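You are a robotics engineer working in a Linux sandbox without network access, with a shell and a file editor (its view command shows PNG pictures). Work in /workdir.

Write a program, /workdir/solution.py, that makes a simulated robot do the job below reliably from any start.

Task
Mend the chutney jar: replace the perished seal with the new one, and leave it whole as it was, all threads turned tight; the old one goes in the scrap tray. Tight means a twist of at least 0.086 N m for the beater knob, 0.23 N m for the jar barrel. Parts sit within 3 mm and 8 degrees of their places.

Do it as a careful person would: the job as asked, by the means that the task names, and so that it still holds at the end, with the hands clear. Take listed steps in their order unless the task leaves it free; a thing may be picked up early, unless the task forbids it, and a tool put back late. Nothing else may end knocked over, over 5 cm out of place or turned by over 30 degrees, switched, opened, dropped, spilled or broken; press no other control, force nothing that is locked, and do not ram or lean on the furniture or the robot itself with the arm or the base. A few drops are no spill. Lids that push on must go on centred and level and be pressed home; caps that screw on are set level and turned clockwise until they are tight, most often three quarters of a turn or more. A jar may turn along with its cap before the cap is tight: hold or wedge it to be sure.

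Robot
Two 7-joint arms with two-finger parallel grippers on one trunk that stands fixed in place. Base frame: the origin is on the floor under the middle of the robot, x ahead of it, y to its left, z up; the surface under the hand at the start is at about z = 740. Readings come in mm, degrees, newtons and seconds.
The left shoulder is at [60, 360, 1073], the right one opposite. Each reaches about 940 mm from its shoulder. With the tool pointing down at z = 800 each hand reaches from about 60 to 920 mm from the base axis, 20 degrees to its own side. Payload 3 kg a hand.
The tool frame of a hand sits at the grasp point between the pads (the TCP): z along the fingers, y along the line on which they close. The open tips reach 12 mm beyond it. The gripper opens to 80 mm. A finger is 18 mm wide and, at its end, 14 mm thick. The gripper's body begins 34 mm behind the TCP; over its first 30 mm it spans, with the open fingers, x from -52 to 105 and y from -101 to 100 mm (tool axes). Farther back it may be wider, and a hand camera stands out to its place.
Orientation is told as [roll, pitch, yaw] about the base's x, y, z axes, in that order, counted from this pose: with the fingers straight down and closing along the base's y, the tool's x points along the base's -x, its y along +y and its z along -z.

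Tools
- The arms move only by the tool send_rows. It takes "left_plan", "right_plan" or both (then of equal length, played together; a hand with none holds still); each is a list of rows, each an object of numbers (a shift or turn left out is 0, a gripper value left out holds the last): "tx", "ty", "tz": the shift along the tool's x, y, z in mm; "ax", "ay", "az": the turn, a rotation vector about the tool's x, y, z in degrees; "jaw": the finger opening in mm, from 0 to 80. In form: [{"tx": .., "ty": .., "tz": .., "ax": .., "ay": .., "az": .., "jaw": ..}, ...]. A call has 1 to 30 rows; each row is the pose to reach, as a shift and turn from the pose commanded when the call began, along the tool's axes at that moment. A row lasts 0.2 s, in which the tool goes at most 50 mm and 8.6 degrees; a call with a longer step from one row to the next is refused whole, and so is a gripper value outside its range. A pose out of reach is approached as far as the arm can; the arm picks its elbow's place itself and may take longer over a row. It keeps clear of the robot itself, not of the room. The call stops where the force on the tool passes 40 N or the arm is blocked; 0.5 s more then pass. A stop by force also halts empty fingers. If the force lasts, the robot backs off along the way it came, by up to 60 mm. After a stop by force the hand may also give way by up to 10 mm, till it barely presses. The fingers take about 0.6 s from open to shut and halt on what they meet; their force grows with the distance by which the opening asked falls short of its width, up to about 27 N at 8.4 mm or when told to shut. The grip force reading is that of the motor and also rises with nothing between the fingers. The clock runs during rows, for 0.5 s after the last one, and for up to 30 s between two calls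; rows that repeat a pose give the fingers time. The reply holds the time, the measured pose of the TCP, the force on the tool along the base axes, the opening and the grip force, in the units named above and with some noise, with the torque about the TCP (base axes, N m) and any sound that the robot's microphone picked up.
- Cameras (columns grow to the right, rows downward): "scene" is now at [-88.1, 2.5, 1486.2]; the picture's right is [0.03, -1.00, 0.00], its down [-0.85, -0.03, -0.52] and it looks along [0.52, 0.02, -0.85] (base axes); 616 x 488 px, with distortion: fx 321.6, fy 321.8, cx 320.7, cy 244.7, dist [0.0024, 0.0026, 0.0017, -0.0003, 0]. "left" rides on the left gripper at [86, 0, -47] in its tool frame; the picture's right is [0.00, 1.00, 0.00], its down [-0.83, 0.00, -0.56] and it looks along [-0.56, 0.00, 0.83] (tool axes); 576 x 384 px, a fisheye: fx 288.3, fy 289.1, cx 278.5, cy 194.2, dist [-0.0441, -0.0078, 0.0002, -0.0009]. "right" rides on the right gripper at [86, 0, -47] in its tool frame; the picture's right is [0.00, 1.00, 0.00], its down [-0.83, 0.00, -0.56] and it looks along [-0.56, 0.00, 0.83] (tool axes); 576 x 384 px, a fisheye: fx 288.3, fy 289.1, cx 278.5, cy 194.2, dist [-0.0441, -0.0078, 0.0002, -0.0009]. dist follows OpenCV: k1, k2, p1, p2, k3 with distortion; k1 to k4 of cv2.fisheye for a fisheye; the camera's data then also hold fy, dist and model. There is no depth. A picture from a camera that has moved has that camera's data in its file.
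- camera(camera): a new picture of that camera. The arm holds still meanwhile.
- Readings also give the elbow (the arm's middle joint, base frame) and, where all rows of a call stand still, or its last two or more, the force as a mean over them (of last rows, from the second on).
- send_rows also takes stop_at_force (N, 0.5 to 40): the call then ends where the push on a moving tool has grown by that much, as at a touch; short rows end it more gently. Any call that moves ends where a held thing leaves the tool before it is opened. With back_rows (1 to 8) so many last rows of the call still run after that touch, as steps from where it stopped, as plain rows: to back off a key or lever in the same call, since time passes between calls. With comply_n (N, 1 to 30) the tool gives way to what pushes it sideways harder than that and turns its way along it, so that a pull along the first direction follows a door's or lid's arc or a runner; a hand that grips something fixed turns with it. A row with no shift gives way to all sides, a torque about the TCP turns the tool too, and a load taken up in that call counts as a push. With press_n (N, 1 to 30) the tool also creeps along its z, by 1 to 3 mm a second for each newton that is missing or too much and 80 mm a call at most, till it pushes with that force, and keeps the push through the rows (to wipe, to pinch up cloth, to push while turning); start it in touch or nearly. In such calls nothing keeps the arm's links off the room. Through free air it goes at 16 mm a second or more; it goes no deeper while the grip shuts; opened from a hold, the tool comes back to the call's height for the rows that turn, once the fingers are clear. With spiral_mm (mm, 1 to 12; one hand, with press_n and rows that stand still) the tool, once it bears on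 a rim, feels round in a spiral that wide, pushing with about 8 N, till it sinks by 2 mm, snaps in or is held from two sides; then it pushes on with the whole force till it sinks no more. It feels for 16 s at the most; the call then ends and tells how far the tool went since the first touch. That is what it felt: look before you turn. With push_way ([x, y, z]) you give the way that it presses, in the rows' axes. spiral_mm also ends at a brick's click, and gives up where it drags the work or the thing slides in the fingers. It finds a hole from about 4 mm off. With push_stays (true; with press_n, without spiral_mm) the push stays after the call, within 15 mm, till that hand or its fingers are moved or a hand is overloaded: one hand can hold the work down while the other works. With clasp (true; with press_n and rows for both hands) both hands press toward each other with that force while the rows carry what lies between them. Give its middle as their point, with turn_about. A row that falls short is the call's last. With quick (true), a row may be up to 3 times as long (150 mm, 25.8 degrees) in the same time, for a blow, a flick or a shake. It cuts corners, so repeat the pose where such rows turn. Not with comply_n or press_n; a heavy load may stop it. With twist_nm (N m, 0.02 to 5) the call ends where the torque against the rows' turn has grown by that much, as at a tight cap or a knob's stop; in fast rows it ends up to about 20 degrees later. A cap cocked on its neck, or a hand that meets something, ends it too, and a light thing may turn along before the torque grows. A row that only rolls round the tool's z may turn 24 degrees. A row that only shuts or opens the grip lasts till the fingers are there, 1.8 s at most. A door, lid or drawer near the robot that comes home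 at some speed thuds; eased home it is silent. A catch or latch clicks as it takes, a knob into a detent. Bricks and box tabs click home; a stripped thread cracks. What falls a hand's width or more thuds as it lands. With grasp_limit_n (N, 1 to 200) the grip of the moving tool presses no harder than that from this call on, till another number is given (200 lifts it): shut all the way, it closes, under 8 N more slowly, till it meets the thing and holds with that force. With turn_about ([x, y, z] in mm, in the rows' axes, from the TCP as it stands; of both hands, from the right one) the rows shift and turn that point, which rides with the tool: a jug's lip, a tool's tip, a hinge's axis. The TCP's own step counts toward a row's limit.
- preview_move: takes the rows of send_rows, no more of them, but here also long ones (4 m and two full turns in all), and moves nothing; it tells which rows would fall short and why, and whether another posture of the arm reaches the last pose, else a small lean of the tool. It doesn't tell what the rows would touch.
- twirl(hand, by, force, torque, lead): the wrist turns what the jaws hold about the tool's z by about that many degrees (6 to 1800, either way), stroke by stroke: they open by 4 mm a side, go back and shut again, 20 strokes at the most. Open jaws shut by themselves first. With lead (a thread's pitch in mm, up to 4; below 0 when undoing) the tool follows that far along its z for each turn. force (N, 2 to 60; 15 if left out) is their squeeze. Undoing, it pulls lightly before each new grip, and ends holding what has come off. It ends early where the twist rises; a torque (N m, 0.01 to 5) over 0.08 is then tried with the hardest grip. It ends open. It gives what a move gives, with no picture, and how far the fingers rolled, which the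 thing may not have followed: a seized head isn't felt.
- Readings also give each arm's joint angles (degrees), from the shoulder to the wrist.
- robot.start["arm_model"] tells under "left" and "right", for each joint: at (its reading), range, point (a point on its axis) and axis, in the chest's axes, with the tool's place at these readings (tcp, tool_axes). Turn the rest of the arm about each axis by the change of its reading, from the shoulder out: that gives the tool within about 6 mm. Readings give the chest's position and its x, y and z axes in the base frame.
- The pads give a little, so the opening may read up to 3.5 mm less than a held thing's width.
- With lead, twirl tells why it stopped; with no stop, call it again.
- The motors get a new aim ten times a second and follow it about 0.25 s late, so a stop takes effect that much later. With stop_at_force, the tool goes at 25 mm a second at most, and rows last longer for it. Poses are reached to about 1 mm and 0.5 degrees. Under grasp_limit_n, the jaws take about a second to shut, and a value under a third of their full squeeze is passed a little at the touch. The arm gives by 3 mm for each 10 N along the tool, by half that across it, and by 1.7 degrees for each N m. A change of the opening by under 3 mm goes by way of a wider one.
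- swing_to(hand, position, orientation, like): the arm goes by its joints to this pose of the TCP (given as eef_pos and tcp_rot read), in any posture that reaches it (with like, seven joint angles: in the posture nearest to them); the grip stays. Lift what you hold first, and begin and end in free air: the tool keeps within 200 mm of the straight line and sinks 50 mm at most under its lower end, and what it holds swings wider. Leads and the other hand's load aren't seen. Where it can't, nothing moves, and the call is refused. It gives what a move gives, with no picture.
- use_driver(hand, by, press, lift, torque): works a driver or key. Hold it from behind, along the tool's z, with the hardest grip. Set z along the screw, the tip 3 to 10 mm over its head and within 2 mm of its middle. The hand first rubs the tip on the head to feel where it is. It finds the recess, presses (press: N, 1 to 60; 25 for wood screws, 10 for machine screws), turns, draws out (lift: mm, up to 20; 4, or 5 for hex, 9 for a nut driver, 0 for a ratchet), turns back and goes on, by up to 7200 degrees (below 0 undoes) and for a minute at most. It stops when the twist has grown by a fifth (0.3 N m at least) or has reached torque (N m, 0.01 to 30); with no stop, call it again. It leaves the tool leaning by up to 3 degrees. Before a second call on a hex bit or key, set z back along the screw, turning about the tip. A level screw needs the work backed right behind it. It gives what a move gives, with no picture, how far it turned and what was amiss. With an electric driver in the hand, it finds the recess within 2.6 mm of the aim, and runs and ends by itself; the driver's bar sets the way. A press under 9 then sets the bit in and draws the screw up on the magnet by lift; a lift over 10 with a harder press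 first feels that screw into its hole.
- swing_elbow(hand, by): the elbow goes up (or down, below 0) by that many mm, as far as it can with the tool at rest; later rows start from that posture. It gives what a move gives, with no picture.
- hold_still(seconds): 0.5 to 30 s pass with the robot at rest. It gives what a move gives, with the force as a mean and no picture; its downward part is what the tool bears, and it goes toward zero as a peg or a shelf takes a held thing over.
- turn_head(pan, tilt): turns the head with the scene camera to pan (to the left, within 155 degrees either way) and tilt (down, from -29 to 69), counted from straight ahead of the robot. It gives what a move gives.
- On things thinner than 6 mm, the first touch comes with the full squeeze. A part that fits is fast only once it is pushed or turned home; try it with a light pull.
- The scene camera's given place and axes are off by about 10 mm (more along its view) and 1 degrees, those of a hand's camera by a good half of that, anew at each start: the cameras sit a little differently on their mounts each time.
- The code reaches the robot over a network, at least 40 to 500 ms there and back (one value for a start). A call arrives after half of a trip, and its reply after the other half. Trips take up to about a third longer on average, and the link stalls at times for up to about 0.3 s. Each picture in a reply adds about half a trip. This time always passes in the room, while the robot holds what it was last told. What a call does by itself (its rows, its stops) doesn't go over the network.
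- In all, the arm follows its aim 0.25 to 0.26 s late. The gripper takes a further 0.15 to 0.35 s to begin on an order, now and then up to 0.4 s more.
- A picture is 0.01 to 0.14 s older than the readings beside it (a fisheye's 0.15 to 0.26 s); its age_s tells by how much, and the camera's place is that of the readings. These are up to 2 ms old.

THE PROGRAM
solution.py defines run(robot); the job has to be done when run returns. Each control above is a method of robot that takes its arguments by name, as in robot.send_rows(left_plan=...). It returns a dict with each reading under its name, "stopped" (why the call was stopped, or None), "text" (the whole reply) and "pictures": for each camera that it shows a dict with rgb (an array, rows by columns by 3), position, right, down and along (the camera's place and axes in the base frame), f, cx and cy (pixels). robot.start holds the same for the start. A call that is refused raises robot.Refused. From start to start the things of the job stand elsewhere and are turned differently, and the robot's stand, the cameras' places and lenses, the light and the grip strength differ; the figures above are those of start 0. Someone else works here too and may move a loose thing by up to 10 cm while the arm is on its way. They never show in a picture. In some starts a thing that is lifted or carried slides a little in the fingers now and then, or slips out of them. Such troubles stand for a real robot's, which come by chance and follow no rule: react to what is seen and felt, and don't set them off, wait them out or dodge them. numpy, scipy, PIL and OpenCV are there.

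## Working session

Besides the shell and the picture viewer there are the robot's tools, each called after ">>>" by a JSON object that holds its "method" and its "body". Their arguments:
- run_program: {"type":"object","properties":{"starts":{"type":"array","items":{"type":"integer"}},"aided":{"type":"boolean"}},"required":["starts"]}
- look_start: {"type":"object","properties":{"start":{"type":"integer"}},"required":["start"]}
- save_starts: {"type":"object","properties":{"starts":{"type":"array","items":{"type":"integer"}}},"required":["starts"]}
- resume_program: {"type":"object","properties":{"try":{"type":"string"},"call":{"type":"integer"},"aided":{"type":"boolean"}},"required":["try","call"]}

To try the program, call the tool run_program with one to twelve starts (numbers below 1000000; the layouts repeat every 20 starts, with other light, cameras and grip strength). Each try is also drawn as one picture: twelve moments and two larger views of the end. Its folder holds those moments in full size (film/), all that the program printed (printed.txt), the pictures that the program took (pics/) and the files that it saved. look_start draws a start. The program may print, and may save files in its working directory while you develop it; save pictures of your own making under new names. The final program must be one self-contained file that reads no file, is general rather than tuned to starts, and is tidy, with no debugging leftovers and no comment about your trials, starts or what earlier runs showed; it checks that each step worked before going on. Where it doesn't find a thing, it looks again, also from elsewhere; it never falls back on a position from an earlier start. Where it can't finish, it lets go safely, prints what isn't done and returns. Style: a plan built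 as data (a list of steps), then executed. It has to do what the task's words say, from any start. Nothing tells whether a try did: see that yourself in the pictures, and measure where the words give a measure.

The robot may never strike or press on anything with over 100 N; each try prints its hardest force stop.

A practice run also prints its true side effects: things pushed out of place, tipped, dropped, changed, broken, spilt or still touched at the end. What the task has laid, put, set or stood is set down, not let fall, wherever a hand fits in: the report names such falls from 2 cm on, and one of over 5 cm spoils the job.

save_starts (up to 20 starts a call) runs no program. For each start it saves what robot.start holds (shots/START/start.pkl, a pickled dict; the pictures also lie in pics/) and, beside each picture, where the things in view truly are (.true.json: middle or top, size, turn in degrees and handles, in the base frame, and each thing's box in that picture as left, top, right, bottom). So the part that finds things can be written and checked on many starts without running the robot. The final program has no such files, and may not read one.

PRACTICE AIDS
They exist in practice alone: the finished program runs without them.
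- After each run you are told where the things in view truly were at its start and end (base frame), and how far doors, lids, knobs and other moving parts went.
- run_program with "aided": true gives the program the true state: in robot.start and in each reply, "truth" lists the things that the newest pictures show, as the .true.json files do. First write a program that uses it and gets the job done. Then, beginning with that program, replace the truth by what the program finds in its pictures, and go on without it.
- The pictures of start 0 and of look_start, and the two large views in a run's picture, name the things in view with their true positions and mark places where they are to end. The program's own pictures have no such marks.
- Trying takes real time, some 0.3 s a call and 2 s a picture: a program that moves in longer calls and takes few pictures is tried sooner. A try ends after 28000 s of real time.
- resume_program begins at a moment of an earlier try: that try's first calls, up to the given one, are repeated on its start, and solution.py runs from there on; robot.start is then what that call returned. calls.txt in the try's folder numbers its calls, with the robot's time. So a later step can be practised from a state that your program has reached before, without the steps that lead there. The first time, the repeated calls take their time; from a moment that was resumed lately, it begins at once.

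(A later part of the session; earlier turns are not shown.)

```bash
cd /workdir; sed -n 1,520p solution.py
```

```text
"""Mend the chutney jar: take it apart, change the seal and build it up again.

Lengths are in mm, angles in degrees, forces in N and twists in N m, all in the base frame.
The job itself is PLAN, at the end of this file.
"""
import re
from collections import namedtuple
from functools import lru_cache
from itertools import product

import cv2
import numpy as np
from scipy import ndimage
from scipy.optimize import least_squares, minimize
from scipy.spatial.transform import Rotation

# ---------------------------------------------------------------- the things

TABLE = 740.0
TRAY_FLOOR, TRAY_RIM = 744.0, 762.0
SPARE_SEAT = 756.0      # underside of the new seal on its peg
HOLDER_PLATE, HOLDER_RIM = 754.0, 768.0
FOOT_RING, FOOT_TOP = 778.4, 787.0
SPINDLE_STEP = 816.0    # where its thread ends and the thicker shaft begins
REACH = 775.0           # from the shoulder, with the fingers pointing down
FINGER_TIP = 12.0       # beyond the grasp point
STROKE = 250.0          # of the wrist
JAM = 0.15              # against more twist than this a loosened thread is not undone: the jar would turn along
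GENTLE, FIRM = 20, 200  # limits of the squeeze
UP = np.array([0.0, 0.0, 1.0])
PITCHES = -30.0, 50.0   # between these the hand and its camera clear the table

# An arc that shows in pictures of a round thing.  Its ends are counted from the side that faces
# the camera; the sign tells whether the colour channel rises (+1) or falls (-1) outward.
Edge = namedtuple("Edge", "radius height first last channel sign")
CHANNELS = {"blue": (-0.5, -0.5, 1), "warm": (1, 0, -1), "red": (1, -1, 0), "light": (0.33, 0.33, 0.33)}


def washer(radius, height, far, near):
    return Edge(radius, height, 90, 270, *far), Edge(radius, 0, -80, 80, *near), Edge(3.27, height, 0, 350, "light", 1)


LID_RING = Edge(29.1, 12.4, -135, 135, "blue", 1)
LID_SHAPE = LID_RING, Edge(35.2, 10.1, -135, 135, "blue", -1)
BARREL_SHAPE = Edge(34.0, 88, 0, 355, "light", -1), Edge(32.3, 88, 0, 355, "light", 1)
NEAR_RIM_SHAPE = Edge(34.0, 88, -95, 95, "light", -1), Edge(32.3, 88, -95, 95, "light", 1)
KNOB_SHAPE = (Edge(10.1, 16.2, 90, 270, "light", 1), Edge(8.3, 0.5, -45, 45, "light", 1),
              Edge(11, 7.2, 55, 90, "light", 1), Edge(11, 7.2, -90, -55, "light", 1))
BEATER_SHAPE = Edge(8.7, 8, 0, 355, "light", -1), Edge(3.27, 8, 0, 350, "light", 1)
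BRASS_SHAPE = washer(11.2, 6, ("warm", -1), ("warm", -1))
NYLON_SHAPE = Edge(13.3, 6, 0, 355, "light", -1), Edge(3.27, 6, 0, 350, "light", 1)
NEW_SHAPE = washer(9.5, 9, ("red", -1), ("red", -1))
OLD_SHAPE = washer(9.5, 9, ("warm", -1), ("light", 1))
SCRAPPED_SHAPE = washer(9.5, 9, ("red", 1), ("red", 1))
FOOT_SHAPE = (Edge(30.0, 1.6, -75, 75, "blue", 1),
              Edge(29.7, 8, 85, 125, "blue", 1), Edge(29.7, 8, -125, -85, "blue", 1),
              Edge(35.5, -1, 60, 115, "blue", -1), Edge(35.5, -1, -115, -60, "blue", -1))


def bored(radius, height):
    return (radius, -height / 2, height / 2), (3.27, -height / 2, height / 2)


# To find them lying any way up, the parts as cylinders: radius, from and to, counted from the middle of the first.
SOLIDS = {
    "lid": ((35.2, -2.3, 2.3), (31, -8.8, -2.3), (29.1, 0, 3.6), (10.4, 17, 30.2)),
    "barrel": ((34, -44, 44), (34, -44, -28)),
    "knob": ((10.8, -6.1, 6.3), (7.2, -11.4, -6.1), (3, -11.4, -6.1)),
    "beater": bored(8.7, 8),
    "thrust washer": bored(11.4, 6),
    "nylon washer": bored(13.3, 6),
    "perished seal": bored(9.5, 9),
    "new seal": bored(9.5, 9),
}

# lead: mm a turn; strokes: to come off; snug: the twist that ends the running down;
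# tight: the twist aimed for, in steps of creep degrees; enough: the least that is accepted;
# weight: with more than that on the hand, the jar's foot hangs on the part.
Thread = namedtuple("Thread", "lead strokes snug tight creep enough weight")

# Heights of the underside: seat in the whole jar, rest when only set on, rim when it has missed its way in.
# grip: height of the grasp point over the underside; width: the opening that a good hold reads;
# tint: the logarithms of red over green and of green over blue, relative to the table.
Part = namedtuple("Part", "name seat rest rim height radius grip width shape tint thread", defaults=[None, None])
GREY = 0.1, 0.0
LID = Part("lid", 859, 860.5, 866, 39, 35, 33, 20.8, LID_SHAPE)
BARREL = Part("barrel", 778, 784, 788, 88, 34, 72, 67.2, BARREL_SHAPE, None, Thread(4, 3, 0.17, 0.38, 2, 0.30, 2.2))
KNOB = Part("knob", 817, 822.8, 827, 18, 11, 19, 21.8, KNOB_SHAPE, GREY, Thread(1, 10, 0.09, 0.14, 4, 0.12, 1.0))
BEATER = Part("beater", 809, 809, 827, 12, 20, 14, 21.3, BEATER_SHAPE, GREY)
BRASS = Part("thrust washer", 803, 803, 827, 6, 12, 13.5, 22.3, BRASS_SHAPE, (0.31, 0.93))
NYLON = Part("nylon washer", 797, 797, 827, 6, 14, 13.5, 26.5, NYLON_SHAPE, GREY)
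OLD = Part("perished seal", 788, 788, 827, 9, 10, 14, 18.7, OLD_SHAPE, GREY)
NEW = Part("new seal", 788, 788, 827, 9, 10, 14, 18.7, NEW_SHAPE, (0.81, 0.62))


class Trouble(Exception):
    """A step did not work out."""


class Hopeless(Trouble):
    """Trouble that another attempt would not mend."""


def require(condition, complaint):
    if not condition:
        raise Trouble(complaint)


def apart(a, b):
    return np.linalg.norm(np.asarray(a)[..., :2] - np.asarray(b)[..., :2], axis=-1)


def heading(angle):
    return np.stack([np.cos(np.radians(angle)), np.sin(np.radians(angle))], -1)


def bearing(way):
    return np.degrees(np.arctan2(way[..., 1], way[..., 0]))


def nearest(angle, wanted, period):
    """The angle, give or take some periods, that is nearest to a wanted one."""
    return angle + period * round((wanted - angle) / period)


def unit(way):
    return way / (np.linalg.norm(way, axis=-1, keepdims=True) + 1e-9)


def leaning(tilt, toward):
    """A direction that is so far off the vertical."""
    return np.r_[np.sin(np.radians(tilt)) * heading(toward), np.cos(np.radians(tilt))]


def circle(radius, axis):
    return radius * heading(np.arange(0, 360, 15)) @ np.linalg.svd([axis])[2][1:]


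def square(centre, span, step):
    ticks = np.arange(-span, span + step / 2, step)
    return np.stack(np.meshgrid(ticks, ticks, indexing="ij"), -1) + np.asarray(centre)[:2]


def nudges(*radii):
    """Small shifts to all sides, ring by ring."""
    return [radius * heading(angle + 30 * ring)
            for ring, radius in enumerate(radii) for angle in (0, 180, 60, 240, 120, 300)]


def at_height(xy, z):
    xy = np.asarray(xy)[..., :2]
    return np.concatenate([xy, np.full(xy.shape[:-1] + (1,), float(z))], -1)


def depth(solid, axis):
    """How far a solid reaches below its middle."""
    return max(radius * np.hypot(*axis[:2]) - end * axis[2] for radius, *ends in solid for end in ends)


@lru_cache(None)
def wire_frame(solid, fineness):
    """Points on the rims and flanks of a solid that is seen from +x, and the steps from each to the next."""
    points, steps = [], []
    for radius, low, high in solid:
        count = max(6, int(fineness * radius / solid[0][0]))
        angles = (np.arange(count) + 0.5) * 360 / count
        points += [at_height(radius * heading(angles), end) for end in (low, high)]
        steps += [at_height(2 * np.pi * radius / count * heading(angles + 90), 0)] * 2
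        count = max(1, int(fineness * (high - low) / solid[0][0] / 6))
        heights = low + (np.arange(count) + 0.5) * (high - low) / count
        points += [(0, side, z) for side in (-radius, radius) for z in heights]
        steps += [(0, 0, (high - low) / count)] * 2 * count
    return np.vstack(points), np.vstack(steps)


# ---------------------------------------------------------------- seeing

class View:
    """A picture, in colours relative to the table around a place; mount corrects the camera's pose."""

    def __init__(self, picture, around, mount=np.zeros(6)):
        self.picture, self.mount, self.gradients = picture, mount, {}
        self.axes = np.array([picture["right"], picture["down"], picture["along"]], float)
        self.rgb = picture["rgb"].astype(np.float32)
        table = self.colours(at_height(square(around, 150, 10), TABLE))
        self.rgb /= np.median(table[table.max(-1) > 8], 0)

    @property
    def eye(self):
        return self.picture["position"] + self.mount[:3] @ self.axes

    def pixel(self, place):
        return np.linalg.norm(self.eye - place) / self.picture["f"]

    def local(self, points, mount):
        turn = Rotation.from_rotvec(mount[3:], degrees=True).as_matrix()
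        return ((points - self.picture["position"]) @ self.axes.T - mount[:3]) @ turn

    def project(self, points):
        x, y, z = np.moveaxis(self.local(points, self.mount), -1, 0)
        lens, k = self.picture, self.picture["dist"]
        if lens.get("model") == "fisheye":
            off = np.hypot(x, y) + 1e-9
            angle = np.arctan2(off, z)
            scale = angle * np.polyval([*k[3::-1], 1], angle ** 2) / off
            u, v, seen = x * scale, y * scale, angle < 1.0
        else:
            x, y = x / np.maximum(z, 1), y / np.maximum(z, 1)
            off = x * x + y * y
            scale = np.polyval([k[4], k[1], k[0], 1], off)
            u = x * scale + 2 * k[2] * x * y + k[3] * (off + 2 * x * x)
            v = y * scale + 2 * k[3] * x * y + k[2] * (off + 2 * y * y)
            seen = off < 3
        pixels = np.stack([lens["f"] * u + lens["cx"], lens["fy"] * v + lens["cy"]], -1)
        return np.where(seen[..., None], pixels, -99)

    def colours(self, points):
        return cv2.remap(self.rgb, self.project(points).astype(np.float32), None, cv2.INTER_LINEAR)

    def tones(self, points, z=None):
        """The logarithms of red, green and blue at a grid of points, or at its places on a level."""
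        return np.moveaxis(np.log((self.colours(points if z is None else at_height(points, z)) + 0.06) / 1.06), -1, 0)

    def slopes(self, channel, blur):
        if (channel, blur) not in self.gradients:
            plane = cv2.GaussianBlur(self.rgb @ np.float32(CHANNELS[channel]), (0, 0), blur)
            shade = cv2.GaussianBlur(self.rgb.mean(-1), (0, 0), 12).clip(0.3, 1.5)
            self.gradients[channel, blur] = [g * 2.5 * np.hypot(blur, 1) / shade for g in np.gradient(plane)]
        return self.gradients[channel, blur]

    def votes(self, edge, centres, blur, spacing, soft):
        """How well the picture follows an edge, point by point, for each of the centres."""
        angles = np.linspace(edge.first, edge.last, max(3, int((edge.last - edge.first) / spacing)))
        angles = angles + bearing(self.eye - centres)[:, None]
        pixels = self.project(centres[:, None] + at_height(edge.radius * heading(angles), edge.height))
        along = np.gradient(pixels, axis=1)
        along /= np.linalg.norm(along, axis=-1, keepdims=True) + 1e-9
        down, right = (ndimage.map_coordinates(g, pixels.T[::-1], order=1).T for g in self.slopes(edge.channel, blur))
        return edge.sign * (down * along[..., 0] - right * along[..., 1]) / (np.hypot(down, right) + soft)

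    def match(self, shape, centres, blur=0.8, spacing=6, soft=0.15):
        return np.hstack([self.votes(edge, centres, blur, spacing, soft) for edge in shape]).mean(1)

    def refine(self, shape, place, free=2):
        """The best fit nearby and its score; with free=3 the height is fitted too."""
        def shifted(shift):
            return (place + np.r_[shift, np.zeros(3 - free)])[None]

        simplex = np.vstack([np.zeros(free), np.eye(free) * self.pixel(place)])
        fit = minimize(lambda shift: -self.match(shape, shifted(shift), spacing=3, soft=0.5)[0], simplex[0],
                       method="Nelder-Mead", options=dict(initial_simplex=simplex, xatol=0.02, fatol=1e-4))
        return shifted(fit.x)[0], self.match(shape, shifted(fit.x))[0]

    def off_tint(self, centre, axis, tint):
        """By how much the colour around a bore differs from a tint, if there is one."""
        r, g, b = np.median(self.tones(centre + circle(6.2, axis)[None]), (1, 2))
        return apart((r - g, g - b), tint) if tint else 0

    def search(self, shape, guess, span, likely=lambda place: True):
        """The best fit among the likely places at the height of the guess, and its score."""
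        centres = at_height(square(guess, span, 2 * self.pixel(guess)), guess[2])
        score = self.match(shape, centres.reshape(-1, 3), blur=1.5, spacing=20).reshape(centres.shape[:2])
        peaks = score == ndimage.maximum_filter(score, 9)
        best = centres[peaks][np.argsort(-score[peaks])[:1 + span // 20]]
        hits = [self.refine(shape, place) for place in best if likely(place)]
        return max(hits, key=lambda hit: hit[1], default=(guess, 0))

    def grain(self, points, blur):
        """How the edges run at some points: complex numbers with twice the angle of the slope, of size 1 at most."""
        if blur not in self.gradients:
            down, right = np.gradient(cv2.GaussianBlur(self.rgb, (0, 0), blur), axis=(0, 1))
            shade = cv2.GaussianBlur(self.rgb.mean(-1), (0, 0), 4).clip(0.3, 1.5)
            slope = (right + 1j * down) * 2.5 * np.hypot(blur, 1) / shade[..., None]
            size = np.sqrt((abs(slope) ** 2).mean(-1)) + 1e-6
            grain = (slope ** 2).mean(-1) / size / (size + 0.25)
            self.gradients[blur] = np.float32(np.stack([grain.real, grain.imag], -1))
        return cv2.remap(self.gradients[blur], np.float32(self.project(points)), None, cv2.INTER_LINEAR) @ (1, 1j)

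    def trace(self, solid, centres, axis, fineness, blur):
        """For a solid at each of the centres, three lengths of its edges: in view, shown, and shown to run one way."""
        ray = self.eye - centres
        near = unit(ray - np.outer(ray @ axis, axis))
        frame = np.stack([near, np.cross(axis, near), np.broadcast_to(axis, near.shape)], 1)
        points, steps = wire_frame(solid, fineness)
        sight = unit((frame @ ray[..., None]).swapaxes(1, 2) - points) + 1e-6
        length = np.linalg.norm(np.cross(steps, sight), axis=-1)
        closest = -(points * sight)[..., :2].sum(-1) / apart(sight, (0, 0)) ** 2
        for radius, low, high in solid:
            a, b = ((end - points[:, 2]) / sight[..., 2] for end in (low + 0.3, high - 0.3))
            enters, leaves = np.minimum(a, b).clip(0), np.maximum(a, b)
            length *= (leaves < 0) | (apart(points, -closest.clip(enters, leaves)[..., None] * sight) > 0.96 * radius)
        points = centres[:, None] + points @ frame
        way = np.exp(-2j * np.angle((self.project(points + 0.01 * steps @ frame) - self.project(points)) @ (1, 1j)))
        shown = -(self.grain(points, blur) * way).real * length
        return length.sum(1), shown.sum(1), abs((shown * way).sum(1))


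def trusted(hit, shape, span):
    """The place of a fit, or None.  A weak fit counts only after a wide search; large shapes are harder to mistake."""
    place, score = hit
    return place if score > (0.6 if span < 20 else 0.36 if shape[0].radius > 20 else 0.55) else None


def agreement(views, solid, *tracing):
    """How much of a solid's edges the pictures show, in girths.  Parallel lines alone, as along a rim, do not count."""
    due, shown, one_way = np.mean([view.trace(solid, *tracing) for view in views], 0)
    return (shown - 0.2 * due - 1.5 * (one_way - 0.7 * shown).clip(0)) / (2 * np.pi * solid[0][0])


def fit_pose(views, solid, centre, axis):
    """The best fit of a solid near a pose: its score, its middle and its axis."""
    def pose(x):
        return centre + x[:3], unit(axis + x[3:] @ across / solid[0][0])

    def misfit(x, blur):
        middle, up = pose(x)
        sunk = max(0, TABLE - 1.5 + depth(solid, up) - middle[2])
        return sunk / 10 - agreement(views, solid, middle[None], up, 32, blur)[0]

    across, x = np.linalg.svd([axis])[2][1:], np.zeros(5)
    for blur in (2, 0.8):
        fit = minimize(misfit, x, (blur,), method="Nelder-Mead",
                       options=dict(initial_simplex=x + blur * np.eye(6, 5), xatol=0.1, fatol=1e-3))
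        x = fit.x
    return -fit.fun, *pose(x)


def upper_end(views, part, centre, axis):
    """Of the two senses of a fitted axis, the one that points to the part's top."""
    def tones(middle, radius):
        return np.mean([view.tones(middle + circle(radius, axis)[None]) for view in views], (0, 2, 3))

    rising = axis * np.copysign(1, axis[2])
    if part is BARREL:                              # its foot is blue
        bluer = (tones(centre - 40 * axis, 33) - tones(centre + 40 * axis, 33)) @ CHANNELS["blue"]
        return axis * np.copysign(1, bluer)
    if part is KNOB and rising[2] > 0.8:            # its bore is dark
        darker = (tones(centre + 10 * rising, 5.2) - tones(centre + 10 * rising, 1.2)).mean()
        return rising if darker < 0.3 else -rising
    if part is BEATER and centre[2] > TABLE + 6:    # upside down it stands on its arms
        return -rising
    return axis if part in (LID, KNOB) else rising


def sight_fallen(views, part, floors, taken):
    """The best fit of a part that lies any way up on one of the floors, away from the taken places."""
    solid = SOLIDS[part.name]
    step, hits = max(2, solid[0][0] / 7), []
    blur = round(0.55 * step / views[0].pixel(at_height(floors[0][0], TABLE)), 1)
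    places = []
    for middle, radius, z in floors:
        grid = at_height(square(middle, radius + solid[0][0], step), z)
        edges = np.mean([abs(view.grain(grid + (0, 0, solid[0][0] / 2), blur)) for view in views], 0)
        busy = ndimage.uniform_filter(edges, int(2 * solid[0][0] / step)) > 0.2
        places.append(grid[busy & (apart(grid, middle) <= radius) & (apart(grid[..., None, :], taken).min(-1) > 12)])
    places = np.vstack(places)[:30000]
    for tilt in (0, 45, 90, 135, 180) if len(places) else ():
        for toward in range(0, 360, 30) if tilt % 180 else [0]:
            axis = leaning(tilt, toward)
            centres = places + (0, 0, depth(solid, axis))
            scores = agreement(views, solid, centres, axis, 12, blur)
            hits.append((scores.max(), centres[scores.argmax()], axis))
    hits = sorted(hits, key=lambda hit: -hit[0])[:8 if floors[0][1] > 50 else None]
    hits = [hit for hit in (fit_pose(views, solid, *hit[1:]) for hit in hits) if apart(taken, hit[1]).min() > 12
            and np.median([view.off_tint(*hit[1:], part.tint) for view in views]) < 0.5]
    # Of fits that are about as good, one that lies flat or on its side is likelier than one that leans.
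    return max(hits, key=lambda hit: hit[0] - 0.25 * abs(hit[2][2]) * np.hypot(*hit[2][:2]), default=(0, None, None))


MAP_STEP = 4
MAP = square((620, 0), 800, MAP_STEP)[105:-105]
UNFIT = 1e6     # the cost of a place that will not do


def gap(mask):
    """A map of the distances to a mask."""
    return ndimage.distance_transform_edt(~mask) * MAP_STEP if mask.any() else np.full(mask.shape, 999.0)


def largest(mask):
    patches, count = ndimage.label(mask)
    return patches == 1 + np.bincount(patches.ravel())[1:].argmax() if count else mask


def map_table(view):
    """From the scene camera: masks of the bare table and of all its top."""
    tones = ndimage.gaussian_filter(view.tones(MAP, TABLE), (0, 1, 1))
    light = tones.mean(0)
    tint = np.linalg.norm(tones - light, axis=0)
    slope = np.sqrt(sum(g ** 2 for g in np.gradient(tones, axis=(1, 2))).mean(0))
    plain = ndimage.binary_opening((slope < 0.035) & (tint < 0.1) & (light > -0.9) & (light < 0.5), iterations=2)
    patches, _ = ndimage.label(plain)
    middle = plain & (abs(MAP[..., 0] - 680) < 120) & (abs(MAP[..., 1]) < 420)
    table = ndimage.binary_closing(np.isin(patches, np.flatnonzero(np.bincount(patches[middle]) > 150)), iterations=2)
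    require(table.any(), "the table is not in view")
    outline = cv2.convexHull(np.argwhere(table)[:, ::-1].astype(np.int32))
    return table, cv2.fillConvexPoly(np.zeros(table.shape, np.uint8), outline, 1) > 0


def map_things(view, top):
    """From the scene camera: the rough places of the jar, the tray and the spares board, None where unseen."""
    def blue(z, radius=0, angles=(0,)):
        rings = [view.tones(MAP + radius * heading(angle), z) for angle in angles]
        return np.mean([(b - (r + g) / 2).clip(0, 0.5) / 0.5 for r, g, b in rings], 0)

    def peak(score, least):
        score = ndimage.gaussian_filter(score * top, 1)
        return MAP.reshape(-1, 2)[score.argmax()] if score.max() > least else None

    around = range(0, 360, 30)
    jar = (blue(890) + 2 * blue(869, 32, around) + blue(778, 35, (140, 160, 180, 200, 220))) / 4 - blue(869, 55, around)
    r, g, b = view.tones(MAP, 754)
    red = (r - g > 0.7) & (g - b < 0.2)
    tan = (r - g > 0.15) & (g - b > 0.2) & (g > -0.9)
    return peak(jar, 0.55), *(peak(ndimage.gaussian_filter(mask * 1.0, 8), 0.45) for mask in (red, tan))


def map_leaflet(view, covered, jar, tray, board):
    """From the scene camera: a mask of the large thing that stands on the table besides those of the job."""
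    for place, radius in ((jar, 85), (jar + 0.2 * (jar - view.eye[:2]), 75), (tray, 90), (board, 80)):
        covered = covered & (apart(MAP, place) > radius)
    return largest(ndimage.binary_opening(covered, iterations=5))


def spot_tray(view, guess, span):
    """The middle of the red tray, and how well its size fits."""
    grid = square(guess, span + 90, 2)
    r, g, b = view.tones(grid, TRAY_RIM)
    red = largest(ndimage.binary_closing((r - g > 0.6) & (g - b < 0.3), iterations=2))
    if not red.any():
        return guess, 0
    middle, sides, _ = cv2.minAreaRect(grid[red].astype(np.float32))
    return at_height(middle, guess[2]), 1 - abs(np.sort(sides) - (90, 110)).max() / 50


def beater_angle(view, place):
    """The direction of the beater's four arms, from 0 to 90."""
    rays = place[:2] + np.arange(11, 19, 0.5)[:, None, None] * heading(np.arange(360))
    light = ndimage.gaussian_filter1d(view.tones(rays, place[2] + 4).mean(0), 2, mode="wrap")
    across = abs(np.roll(light, 1, 1) - np.roll(light, -1, 1)).mean(0)
    return np.log(ndimage.gaussian_filter1d(across, 8, mode="wrap") + 1e-4).reshape(4, 90).sum(0).argmax()


def sight_lid(view, guess, span):
    """The lid as an uncalibrated camera sees it: the distance is searched too."""
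    ray = (guess - view.eye) / (guess - view.eye)[2]
    return max((view.search(LID_SHAPE, guess + ray * rise, span) for rise in range(-28, 29, 4)), key=lambda hit: hit[1])


def fit_mount(views, lid):
    """How a hand camera sits, from views of the lid on the jar.  Gives the mount, the lid's place and the misfit."""
    def misfit(x):
        terms = [x[:6] / (5, 5, 12, 0.8, 0.8, 0.8)]
        for view, seen in zip(views, rings):
            error = view.local(at_height(x[6:], LID.seat) + up, x[:6]) - seen
            ray, far = seen / np.linalg.norm(seen), np.linalg.norm(seen) / 130
            terms += [(error - (error @ ray) * ray) / (0.1 * far), [(error @ ray) / (0.5 * far ** 2)]]
        return np.concatenate(terms)

    up = np.array([0, 0, LID_RING.height])
    places, mount = [sight_lid(view, lid, 35)[0] for view in views], np.zeros(6)
    for _ in range(2):
        rings = [view.local(view.refine([LID_RING], place, 3)[0] + up, mount) for view, place in zip(views, places)]
        fit = least_squares(misfit, np.r_[mount, lid[:2]])
        mount, lid = fit.x[:6], at_height(fit.x[6:], LID.seat)
        places = [lid] * len(views)
        for view in views:
            view.mount = mount
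    return mount, lid, fit.cost


# ---------------------------------------------------------------- moving

UPRIGHT = [0, 0, 0, 120, 0, 60, 0]          # joint angles with the elbow up
SIDEWAYS = [-15, 55, 42, 110, 105, 45, 10]  # the left arm's, with the fingers level


def tool_axes(pose):
    return Rotation.from_euler("xyz", pose[3:], degrees=True).as_matrix() * [-1, 1, -1]


def opening(part):
    return min(80, 2 * part.radius + 14) if part is not LID else 44


def lowest_grip(pitch):
    return TABLE + (15.7 if pitch else 13.5)


class Arm:
    """One arm.  Poses are x, y, z, roll, pitch, yaw; rows count from the commanded one, which aim tracks."""

    def __init__(self, robot, hand, home):
        self.robot, self.hand, self.reply = robot, hand, robot.start
        self.side = 1 if hand == "left" else -1
        self.shoulder = np.array([60.0, 360.0 * self.side])
        self.home = np.array([*home, 1080.0, 0, 0, 0])
        self.mount, self.holds = np.zeros(6), None
        self.lost = None        # a part that has slipped out, and about where
        self.off_centre = 0.0   # of the hold, across the line on which the fingers close
        self.aim = np.r_[self.read("eef_pos"), self.read("tcp_rot")]

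    def read(self, name):
        return np.array(self.reply[f"{self.hand}_{name}"], float)

    @property
    def pose(self):
        pose = np.r_[self.read("eef_pos"), self.read("tcp_rot")]
        pose[5] += 360 * round((self.aim[5] - pose[5]) / 360)
        return pose

    @property
    def width(self):
        return float(self.read("gripper_width"))

    @property
    def sideways(self):
        return abs(self.aim[4]) > 20

    @property
```

```bash
cd /workdir; sed -n 520,960p solution.py
```

```text
    @property
    def mid_yaw(self):
        """The yaw at which the last joint is in the middle of its range."""
        return self.aim[5] - self.side * (45 + self.read("joint angles")[6])

    def span(self, xy):
        return apart(xy, self.shoulder)

    def reaches(self, xy):
        return self.span(xy) <= REACH

    def within_reach(self, xy):
        return self.shoulder + (xy[:2] - self.shoulder) * min(1, REACH / self.span(xy))

    def line(self, goal, count, hold=0, jaw=None, **options):
        """Move straight to a pose in so many rows; tells whether it got there."""
        start = self.aim
        poses = [start + (goal - start) * min(i / count, 1) for i in range(1, count + hold + 1)]
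        for first in range(0, len(poses), 30):
            chunk, axes, rows = poses[first:first + 30], tool_axes(self.aim), []
            for pose in chunk:
                turn = Rotation.from_matrix(axes.T @ tool_axes(pose)).as_rotvec(degrees=True)
                shift = (pose - self.aim)[:3] @ axes
                row = dict(zip(("tx", "ty", "tz", "ax", "ay", "az"), map(float, [*shift, *turn])))
                rows.append(row if jaw is None else {**row, "jaw": float(jaw)})
            self.reply = self.robot.send_rows(**{f"{self.hand}_plan": rows}, **options)
            self.aim, stopped = chunk[-1], self.reply["stopped"] or ""
            short = bool(stopped) or "out of reach" in self.reply["text"]
            if row := re.search(r"row (\d+)", stopped):
                self.aim = chunk[min(int(row[1]), len(chunk)) - 1]
            if "row's line" in stopped:
                way = (goal - start) / (np.linalg.norm(goal - start) + 1e-9)
                self.aim = start + way * (way @ (self.pose - start))
            elif short:
                self.aim = self.pose
            if self.holds and self.width < self.holds.width / 2:
                self.lost, self.holds = (self.holds, (start + self.aim) / 2), None
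                raise Trouble(f"the {self.lost[0].name} slipped out of the {self.hand} hand")
            if short:
                return False
        return True

    def go(self, xy=None, z=None, yaw=None, pitch=0, step=40, turn=24, **options):
        """Move by so many mm and degrees a row at most; a yaw also points the fingers down, or by pitch off that."""
        goal = self.aim.copy()
        if xy is not None:
            goal[:2] = xy[:2]
        if z is not None:
            goal[2] = z
        if yaw is not None:
            goal[3:] = 0, pitch, yaw
        way, angle = np.linalg.norm((goal - self.aim).reshape(2, 3), axis=1)
        count = int(np.ceil(max(1, way / step, angle / (turn if angle > 30 else min(turn, 8)))))
        if angle > 8 * count:
            options["quick"] = True
        return self.line(goal, count, **options) or abs(self.pose - goal).max() < 1.5

    def move(self, *where, **options):
        if not self.go(*where, **options):
            raise Trouble(f"the {self.hand} hand did not get through: {self.reply['stopped'] or 'out of reach'}")

    def settle(self, xy, z, pitch=0, **options):
        """Ease into a place, then take out what the readings show to be off."""
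        goal = np.r_[xy[:2], z, 0, pitch, self.aim[5]]
        if abs(goal - self.aim).max() > 0.1:
            self.move(xy, z, goal[5], pitch, step=1.5, **options)
        for _ in range(3):
            miss = self.pose - goal
            if abs(miss / (1, 1, 2, 1.5, 1.5, 4)).max() < 0.45:
                break
            self.aim = goal + 0.7 * miss
            self.line(goal, 1, hold=1)

    def touch(self, lowest, force=2.5, step=1):
        """Lower the hand until something bears it; gives the height reached."""
        self.go(z=lowest, step=step, stop_at_force=force)
        return self.pose[2]

    def open(self, width):
        self.holds = None
        self.line(self.aim, 1, jaw=width)

    def shut(self, part):
        """Close on a part, firmly only if it has to be twisted or pulled; gives the opening."""
        self.line(self.aim, 1, jaw=0, grasp_limit_n=FIRM if part.thread or part is LID else GENTLE)
        return self.width

    def borne(self):
        """The weight that hangs on the hand."""
        self.line(self.aim, 5)
        return -self.read("mean force")[2]

    def swing(self, pose, like):
        self.reply = self.robot.swing_to(hand=self.hand, position=pose[:3].tolist(), orientation=pose[3:].tolist(),
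                                         like=like)
        self.aim = pose.copy()
        if self.reply["stopped"]:
            self.aim = self.pose
            raise Trouble(f"the {self.hand} arm did not get through: {self.reply['stopped']}")

    def withdraw(self):
        if abs(self.aim - self.home).max() < 5:
            return
        if self.sideways:
            self.go(self.aim[:3] - 80 * tool_axes(self.aim)[:, 2], self.aim[2] + 10, step=20)
            self.go(z=self.aim[2] + 70)
        else:
            self.go(z=max(self.aim[2], 980))
            if abs(self.aim[5]) > 70:
                self.go(yaw=0)
        self.swing(self.home, UPRIGHT)

    def look(self):
        return View(self.robot.camera(camera=self.hand)["pictures"][self.hand], self.aim, self.mount)


# ---------------------------------------------------------------- the job

class Job:
    """What is known of the bench, and the steps of the plan.  A step that failed can be run again."""

    def __init__(self, robot):
        self.robot = robot
        self.left, self.right = Arm(robot, "left", (380, 560)), Arm(robot, "right", (420, -330))
        self.arms = [self.right, self.left]     # the first does the work at the jar
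        self.table = self.leaflet = self.jar = self.tray = self.board = self.beater_yaw = None
        self.loose = {}                         # the parts that lie about, with the middles of their undersides
        self.on_jar = {part: part.seat for part in (LID, BARREL, KNOB, BEATER, BRASS, NYLON, OLD)}
        self.astray = None                      # a loose part that may not lie as it should
        self.shunned = []                       # places on the table that a hand did not get to
        self.setbacks = 0                       # in the present step
        self.vain_searches = 0                  # of the whole table

    # ---- getting about

    def use(self, arm):
        for other in self.arms:
            if other is not arm:
                other.withdraw()
        return arm

    def arm_for(self, place, liked):
        """The first of the liked arms that reaches a place, or else the nearest arm."""
        return next((arm for arm in liked if arm.reaches(place)), min(self.arms, key=lambda arm: arm.span(place)))

    def arms_at(self, place):
        """The arms that reach a place, or else the nearest one."""
        return [arm for arm in self.arms if arm.reaches(place)] or [self.arm_for(place, [])]

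    def share_work(self, reach):
        """Hand the work at the jar to the other arm if the jar is farther than that and the other is nearer."""
        if self.arms[0].span(self.jar) > max(reach, self.arms[1].span(self.jar)):
            self.arms.reverse()

    def level(self, arm):
        """The height at which the hand and its load pass over everything."""
        top = max([TABLE + BARREL.height] + [part.rest + part.height for part in self.on_jar])
        return top + 8 + (arm.holds.grip if arm.holds else FINGER_TIP + 8)

    def travel(self, arm, xy, yaw):
        if apart(arm.aim, xy) > 12 or abs(arm.aim[5] - yaw) > 15:
            if arm.aim[2] < self.level(arm) - 1:
                arm.move(z=self.level(arm), step=25)
            if abs(arm.aim[5]) > 70:    # a wound-up wrist pushes the elbow outward
                arm.move(yaw=0)
            arm.move(xy, min(arm.aim[2], 940), yaw, step=25 if arm.holds else 40)

    def others(self, but):
        """The loose parts but one, with their places."""
        return [(part, place) for part, place in self.loose.items() if part is not but]

    def obstacles(self, but):
        """Upright cylinders: middle, radius and top."""
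        things = [(self.jar, 64, HOLDER_PLATE), (self.jar, 48, HOLDER_RIM), (self.jar, 34, FOOT_TOP),
                  (self.jar, 20 if BEATER in self.on_jar else 10, KNOB.seat + KNOB.height),
                  (self.tray, 60, TRAY_RIM), (self.board, 55, SPARE_SEAT + 6)]
        things += [(self.jar, 35, self.on_jar[BARREL] + BARREL.height)] if BARREL in self.on_jar else []
        things += [(place, part.radius, place[2] + part.height) for part, place in self.others(but)]
        leaflet = ndimage.binary_erosion(self.leaflet, iterations=7)    # it leans back from its foot
        return things + [(point, 0, 1000) for point in MAP[leaflet & ~ndimage.binary_erosion(leaflet)][::3]]

    def rooms(self, part, place, yaws):
        """For each yaw, by how much the gripper's body and the fingers clear what stands around a place."""
        def room(yaw):
            gaps = [15]
            for middle, radius, top in obstacles:
                offset = heading([yaw, yaw + 90]) @ (middle[:2] - place[:2])
                if top > z + 28:
                    gaps.append(outside(offset + (26.5, 0), (78.5, 101)) - radius)
                elif top > z - FINGER_TIP and apart(middle, place) > radius:
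                    gaps.append(outside(offset, (9, opening(part) / 2 + 18)) - radius)
            return min(gaps)

        def outside(offset, box):
            return np.linalg.norm((abs(offset) - box).clip(0))

        z, obstacles = place[2] + part.grip, self.obstacles(part)
        return {yaw: room(yaw) for yaw in yaws}

    def free_yaw(self, arm, part, place, yaws=None):
        """One of the yaws with the most room; after setbacks, another."""
        rooms = self.rooms(part, place, yaws or -arm.side * np.array([0, 30, -25, 60, 90, -60, 120, -90, 150, 180]))
        best = [yaw for yaw in rooms if rooms[yaw] > max(rooms.values()) - 4]
        return best[self.setbacks // 2 * 3 % len(best)]

    def hover(self, part, place):
        """A low height over a part from which to look, at any yaw."""
        heights = [top + 18 if apart(middle, place) < radius + 60 else top - 30
                   for middle, radius, top in self.obstacles(part) if top < 900 and apart(middle, place) < radius + 150]
        return max(heights + [place[2] + part.height + 55])

    def from_end(self, arm):
        """A map of the distances to the end of the bench on an arm's side."""
        outward = arm.side * MAP[..., 1]
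        return outward[self.table].max() - outward

    def spot_costs(self, part, arms, roomy=False):
        """A map of how badly each place suits a part that the arms are to reach; a roomy one lets the hand lean."""
        def from_path(place):
            way = MAP - self.jar
            share = (way @ (place[:2] - self.jar) / (apart(way, (0, 0)) ** 2 + 1)).clip(0, 1)
            return apart(self.jar + share[..., None] * way, place)

        def want(distances, least, wished=0, weight=3):
            cost[:] += np.where(distances < least, UNFIT, 0) + weight * (wished - distances).clip(0)

        def keep_off(place, least, wished):
            """A part that is only handed over may, at need, lie a little nearer."""
            want(apart(MAP, place), least * (0.85 if len(arms) > 1 else 1), wished)
            want(apart(MAP, place), 0, least, weight=200)

        cost, tall = apart(MAP, self.jar), part is BARREL or roomy

        # On the bare table, away from its edges and from what stands on it.
        want(gap(~self.table), part.radius + 20, part.radius + 45)
        from_edge = gap(~ndimage.binary_fill_holes(self.table))
        want(from_edge, part.radius + 30, 100)
        want(from_edge, 0, 0 if part in (LID, BARREL) else 170, weight=1.5)
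        want(gap(self.leaflet), 100, 140)
        keep_off(self.jar, 180 if tall else 120 + part.radius, 320 if part is BARREL else 0)
        for place in self.shunned:
            want(apart(MAP, place), 70)

        # With room for the hand, and rather with nothing under the way there.
        for place in (self.tray, self.board):
            keep_off(place, 160 if tall else 90 + part.radius, 200 if tall else 0)
            want(from_path(place), 0, 60 + part.radius)
        for other, place in self.others(part):
            least = 160 if BARREL in (part, other) else (115 if roomy else 35 + part.radius) + other.radius
            keep_off(place, least, 200 if BARREL in (part, other) else least + 20)
            want(from_path(place), 0, 10 + part.radius + other.radius)

        # In easy reach, and clear of the idle arm and of the wall on the right.
        for arm in arms:
            idle = self.left if arm is self.right else self.right
            want(REACH - arm.span(MAP), 195 if roomy else 10, 85, weight=12)
            want(arm.span(MAP), 500 if roomy else 330, 530 if roomy else 400)
            want(apart(MAP, idle.home), 260, 320)
            want(self.from_end(arm), 290 if arm is self.right else 100, 340)
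            if part is BARREL:
                want(idle.span(MAP), 0, REACH + 100)
            leaning_wrist = MAP + 160 * unit(MAP - arm.shoulder)
            for middle, radius, top in self.obstacles(part) if roomy else ():
                if top > 810:
                    want(apart(leaning_wrist, middle) - radius, 105)
        return cost

    def free_spot(self, part, arms, roomy=False):
        cost = self.spot_costs(part, arms, roomy)
        require(cost.min() < UNFIT, f"there is no room for the {part.name}")
        return at_height(MAP.reshape(-1, 2)[cost.argmin()], TABLE)

    # ---- finding things

    def find(self, arm, name, spot, guess, stance):
        """Look from over a thing until it is seen to stay put; gives its place and the last view.

        spot(view, guess, span) gives a place or None; stance(guess) gives the hand's height and yaw.
        A place beyond this arm's reach is given at once.
        """
        for _ in range(8):
            height, yaw = stance(guess)
            self.travel(arm, arm.within_reach(guess), yaw)
            arm.move(arm.within_reach(guess), height, step=15, hold=2)
            view = arm.look()
            place = spot(view, guess, 8)
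            if place is None:
                place = spot(view, guess, 110)
            if place is None:
                place, view = self.look_around(arm, name, spot, guess)
            if np.linalg.norm(place - guess) < 2.5 or arm.span(place) > REACH + 25:
                return place, view
            guess = place
        raise Trouble(f"the {name} does not stay put")

    def look_around(self, arm, name, spot, guess):
        """Search from higher up and from several sides."""
        for shift, yaw in ((0, 0), (0, 90), (0, 160), *((120 * heading(angle), 0) for angle in (90, 180, 270, 0))):
            xy = arm.within_reach(guess[:2] + shift)
            if self.leaflet.any() and apart(MAP[self.leaflet], xy).min() < 50:
                continue
            arm.move(z=max(self.level(arm), 890))
            if arm.go(xy, yaw=-arm.side * yaw, hold=2, jaw=None if arm.holds else 80):
                view = arm.look()
                place = spot(view, at_height(xy, guess[2]), 130)
                if place is not None:
                    return place, view
        raise Trouble(f"the {name} is nowhere to be seen")

    def find_jar(self, arm, yaw=0):
        """Measure the jar's axis on what is uppermost; gives the view."""
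        def spot(view, guess, span):
            return trusted(view.search(shape, guess, span), shape, span)

        if LID in self.on_jar:
            shape, base, height = LID_SHAPE, self.on_jar[LID], 935
        elif BARREL in self.on_jar:
            shape, base, height = NEAR_RIM_SHAPE if arm.holds else BARREL_SHAPE, self.on_jar[BARREL], 925
        else:
            shape, base, height = FOOT_SHAPE, FOOT_RING, self.level(arm) + (50 if arm.holds is BARREL else 4)
        place, view = self.find(arm, "jar", spot, at_height(self.jar, base), lambda _: (height, yaw))
        self.jar = place[:2]
        return view

    def floors(self, around, span):
        """What a part could lie on near a place: middle, radius and height."""
        ledges = [(self.tray, 60, TRAY_FLOOR), (self.board, 60, SPARE_SEAT),
                  (self.jar, 65, HOLDER_PLATE), (self.jar, 35, FOOT_TOP)]
        return [(around, span, TABLE)] + [ledge for ledge in ledges if apart(ledge[0], around) < span + ledge[1]]

    def taken(self, but):
        return [self.jar] + [place[:2] for _, place in self.others(but)]

    def find_part(self, arm, part):
        """Measure a loose part's place; where it has gone, search all that it could lie on.  Gives the view."""
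        def search(view, guess, span):
            def likely(place):
                return apart(taken, place).min() > 10 and view.off_tint(place + shape[0].height * UP, UP, tint) < 0.35

            shape, tint = (SCRAPPED_SHAPE, None) if (part, guess[2]) == (OLD, TRAY_FLOOR) else (part.shape, part.tint)
            return view.search(shape, guess, span, likely)

        def spot(view, guess, span):
            hits = [search(view, guess, span)]
            if span > 20:
                hits += [search(view, at_height(middle, z), radius)
                         for middle, radius, z in self.floors(guess, span) if z != guess[2]]
            return trusted(max(hits, key=lambda hit: hit[1]), part.shape, span)

        taken = self.taken(part)
        self.loose[part], view = self.find(arm, part.name, spot, self.loose[part],
                                           lambda guess: (self.hover(part, guess), self.free_yaw(arm, part, guess)))
        if (part, self.loose[part][2]) == (NEW, SPARE_SEAT):
            self.board = self.loose[part][:2]
        return view

    def find_tray(self, arm):
        def spot(view, guess, span):
            place, score = spot_tray(view, guess, span)
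            if score > 0.7:
                return guess if apart(place, guess) < 5 else place

        self.tray, _ = self.find(arm, "scrap tray", spot, self.tray, lambda _: (875, 0))

    # ---- handling parts

    def grasp(self, arm, part, place, yaw):
        """Close on a part whose underside is at a place; tells whether the fingers are on it."""
        self.travel(arm, place, yaw)
        if abs(arm.width - opening(part)) > 3:
            arm.open(opening(part))
        if apart(arm.aim, place) > 3 or abs(arm.aim[5] - yaw) > 1:
            arm.move(place, yaw=yaw)
        if not arm.go(place, place[2] + part.grip + 4, step=5, stop_at_force=5):
            return False
        arm.settle(place, place[2] + part.grip, stop_at_force=5)
        arm.shut(part)
        arm.off_centre = (arm.pose[:2] - place[:2]) @ heading(arm.aim[5])
        return abs(arm.width - part.width) < 2

    def grasp_on_jar(self, arm, part, height, yaw=0):
        return self.grasp(arm, part, at_height(self.jar, height), self.beater_yaw if part is BEATER else yaw)

    def raise_off_jar(self, arm, part):
        arm.holds = part
        self.on_jar.pop(part, None)
        arm.move(z=max(arm.aim[2] + 4, part.rim + part.grip + 4), step=4, stop_at_force=8)

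    def set_down(self, arm, place):
        """Lower the held part until it is borne, which is early if it has slid in the fingers, and let go."""
        part = arm.holds
        self.travel(arm, place, self.free_yaw(arm, part, place))
        rest = place[2] + part.grip
        if arm.go(place, rest + 11, step=5, stop_at_force=5) and arm.touch(rest - 6) > rest + 2:
            arm.touch(rest - 6)
        top = place[2] + part.height
        require(rest - 5 < arm.pose[2] < top + FINGER_TIP + 1, f"the {part.name} cannot be set down here")
        self.loose[part] = at_height(arm.pose, place[2])
        arm.open(opening(part))
        arm.move(z=top + 30, step=15)

    def park(self, arm, users=()):
        self.shunned.append(self.free_spot(arm.holds, {arm, *users}))
        self.set_down(arm, self.shunned[-1])
        self.shunned.pop()

    def fetch(self, part, goal):
        """Pick a loose part up, if need be handing it over by way of the table; gives the arm that holds it."""
        users = self.arms_at(goal)
        for _ in range(5):
            arm = self.use(self.arm_for(self.loose[part], users))
            self.astray = part
            view, place = self.find_part(arm, part), self.loose[part]
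            if arm is not self.arm_for(place, [arm]):
                continue
            yaw = self.free_yaw(arm, part, place, self.between_arms(arm, view, place) if part is BEATER else None)
            require(self.grasp(arm, part, place, yaw), f"the fingers missed the {part.name}")
            arm.holds, self.astray = part, None
            del self.loose[part]
            arm.move(z=arm.aim[2] + 12, step=4, stop_at_force=8)
            if arm in users:
                return arm
            self.park(arm, users[:1])
        raise Trouble(f"the {part.name} is out of reach")

    def clear_away(self, part):
        """Park a loose part anew, unless it lies well enough."""
        here = apart(MAP, self.loose[part]).argmin()
        if all(self.spot_costs(part, [arm]).flat[here] >= UNFIT for arm in self.arms_at(self.jar)):
            self.park(self.fetch(part, self.jar))

    @staticmethod
    def between_arms(arm, view, place):
        """The yaws that put the fingers between the beater's arms."""
        yaw = (arm.side * (beater_angle(view, place) + 45) + 60) % 90 - 60
        return [arm.side * yaw, arm.side * (yaw - 90)]

    def offer(self, arm, part):
        """Feel a held part into its place on the jar, trying around the axis where it lands on the rim."""
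        above, inside = part.rim + part.grip + 2.5, part.rim + part.grip - 2.4
        centre = self.jar + arm.off_centre * heading(arm.aim[5])
```

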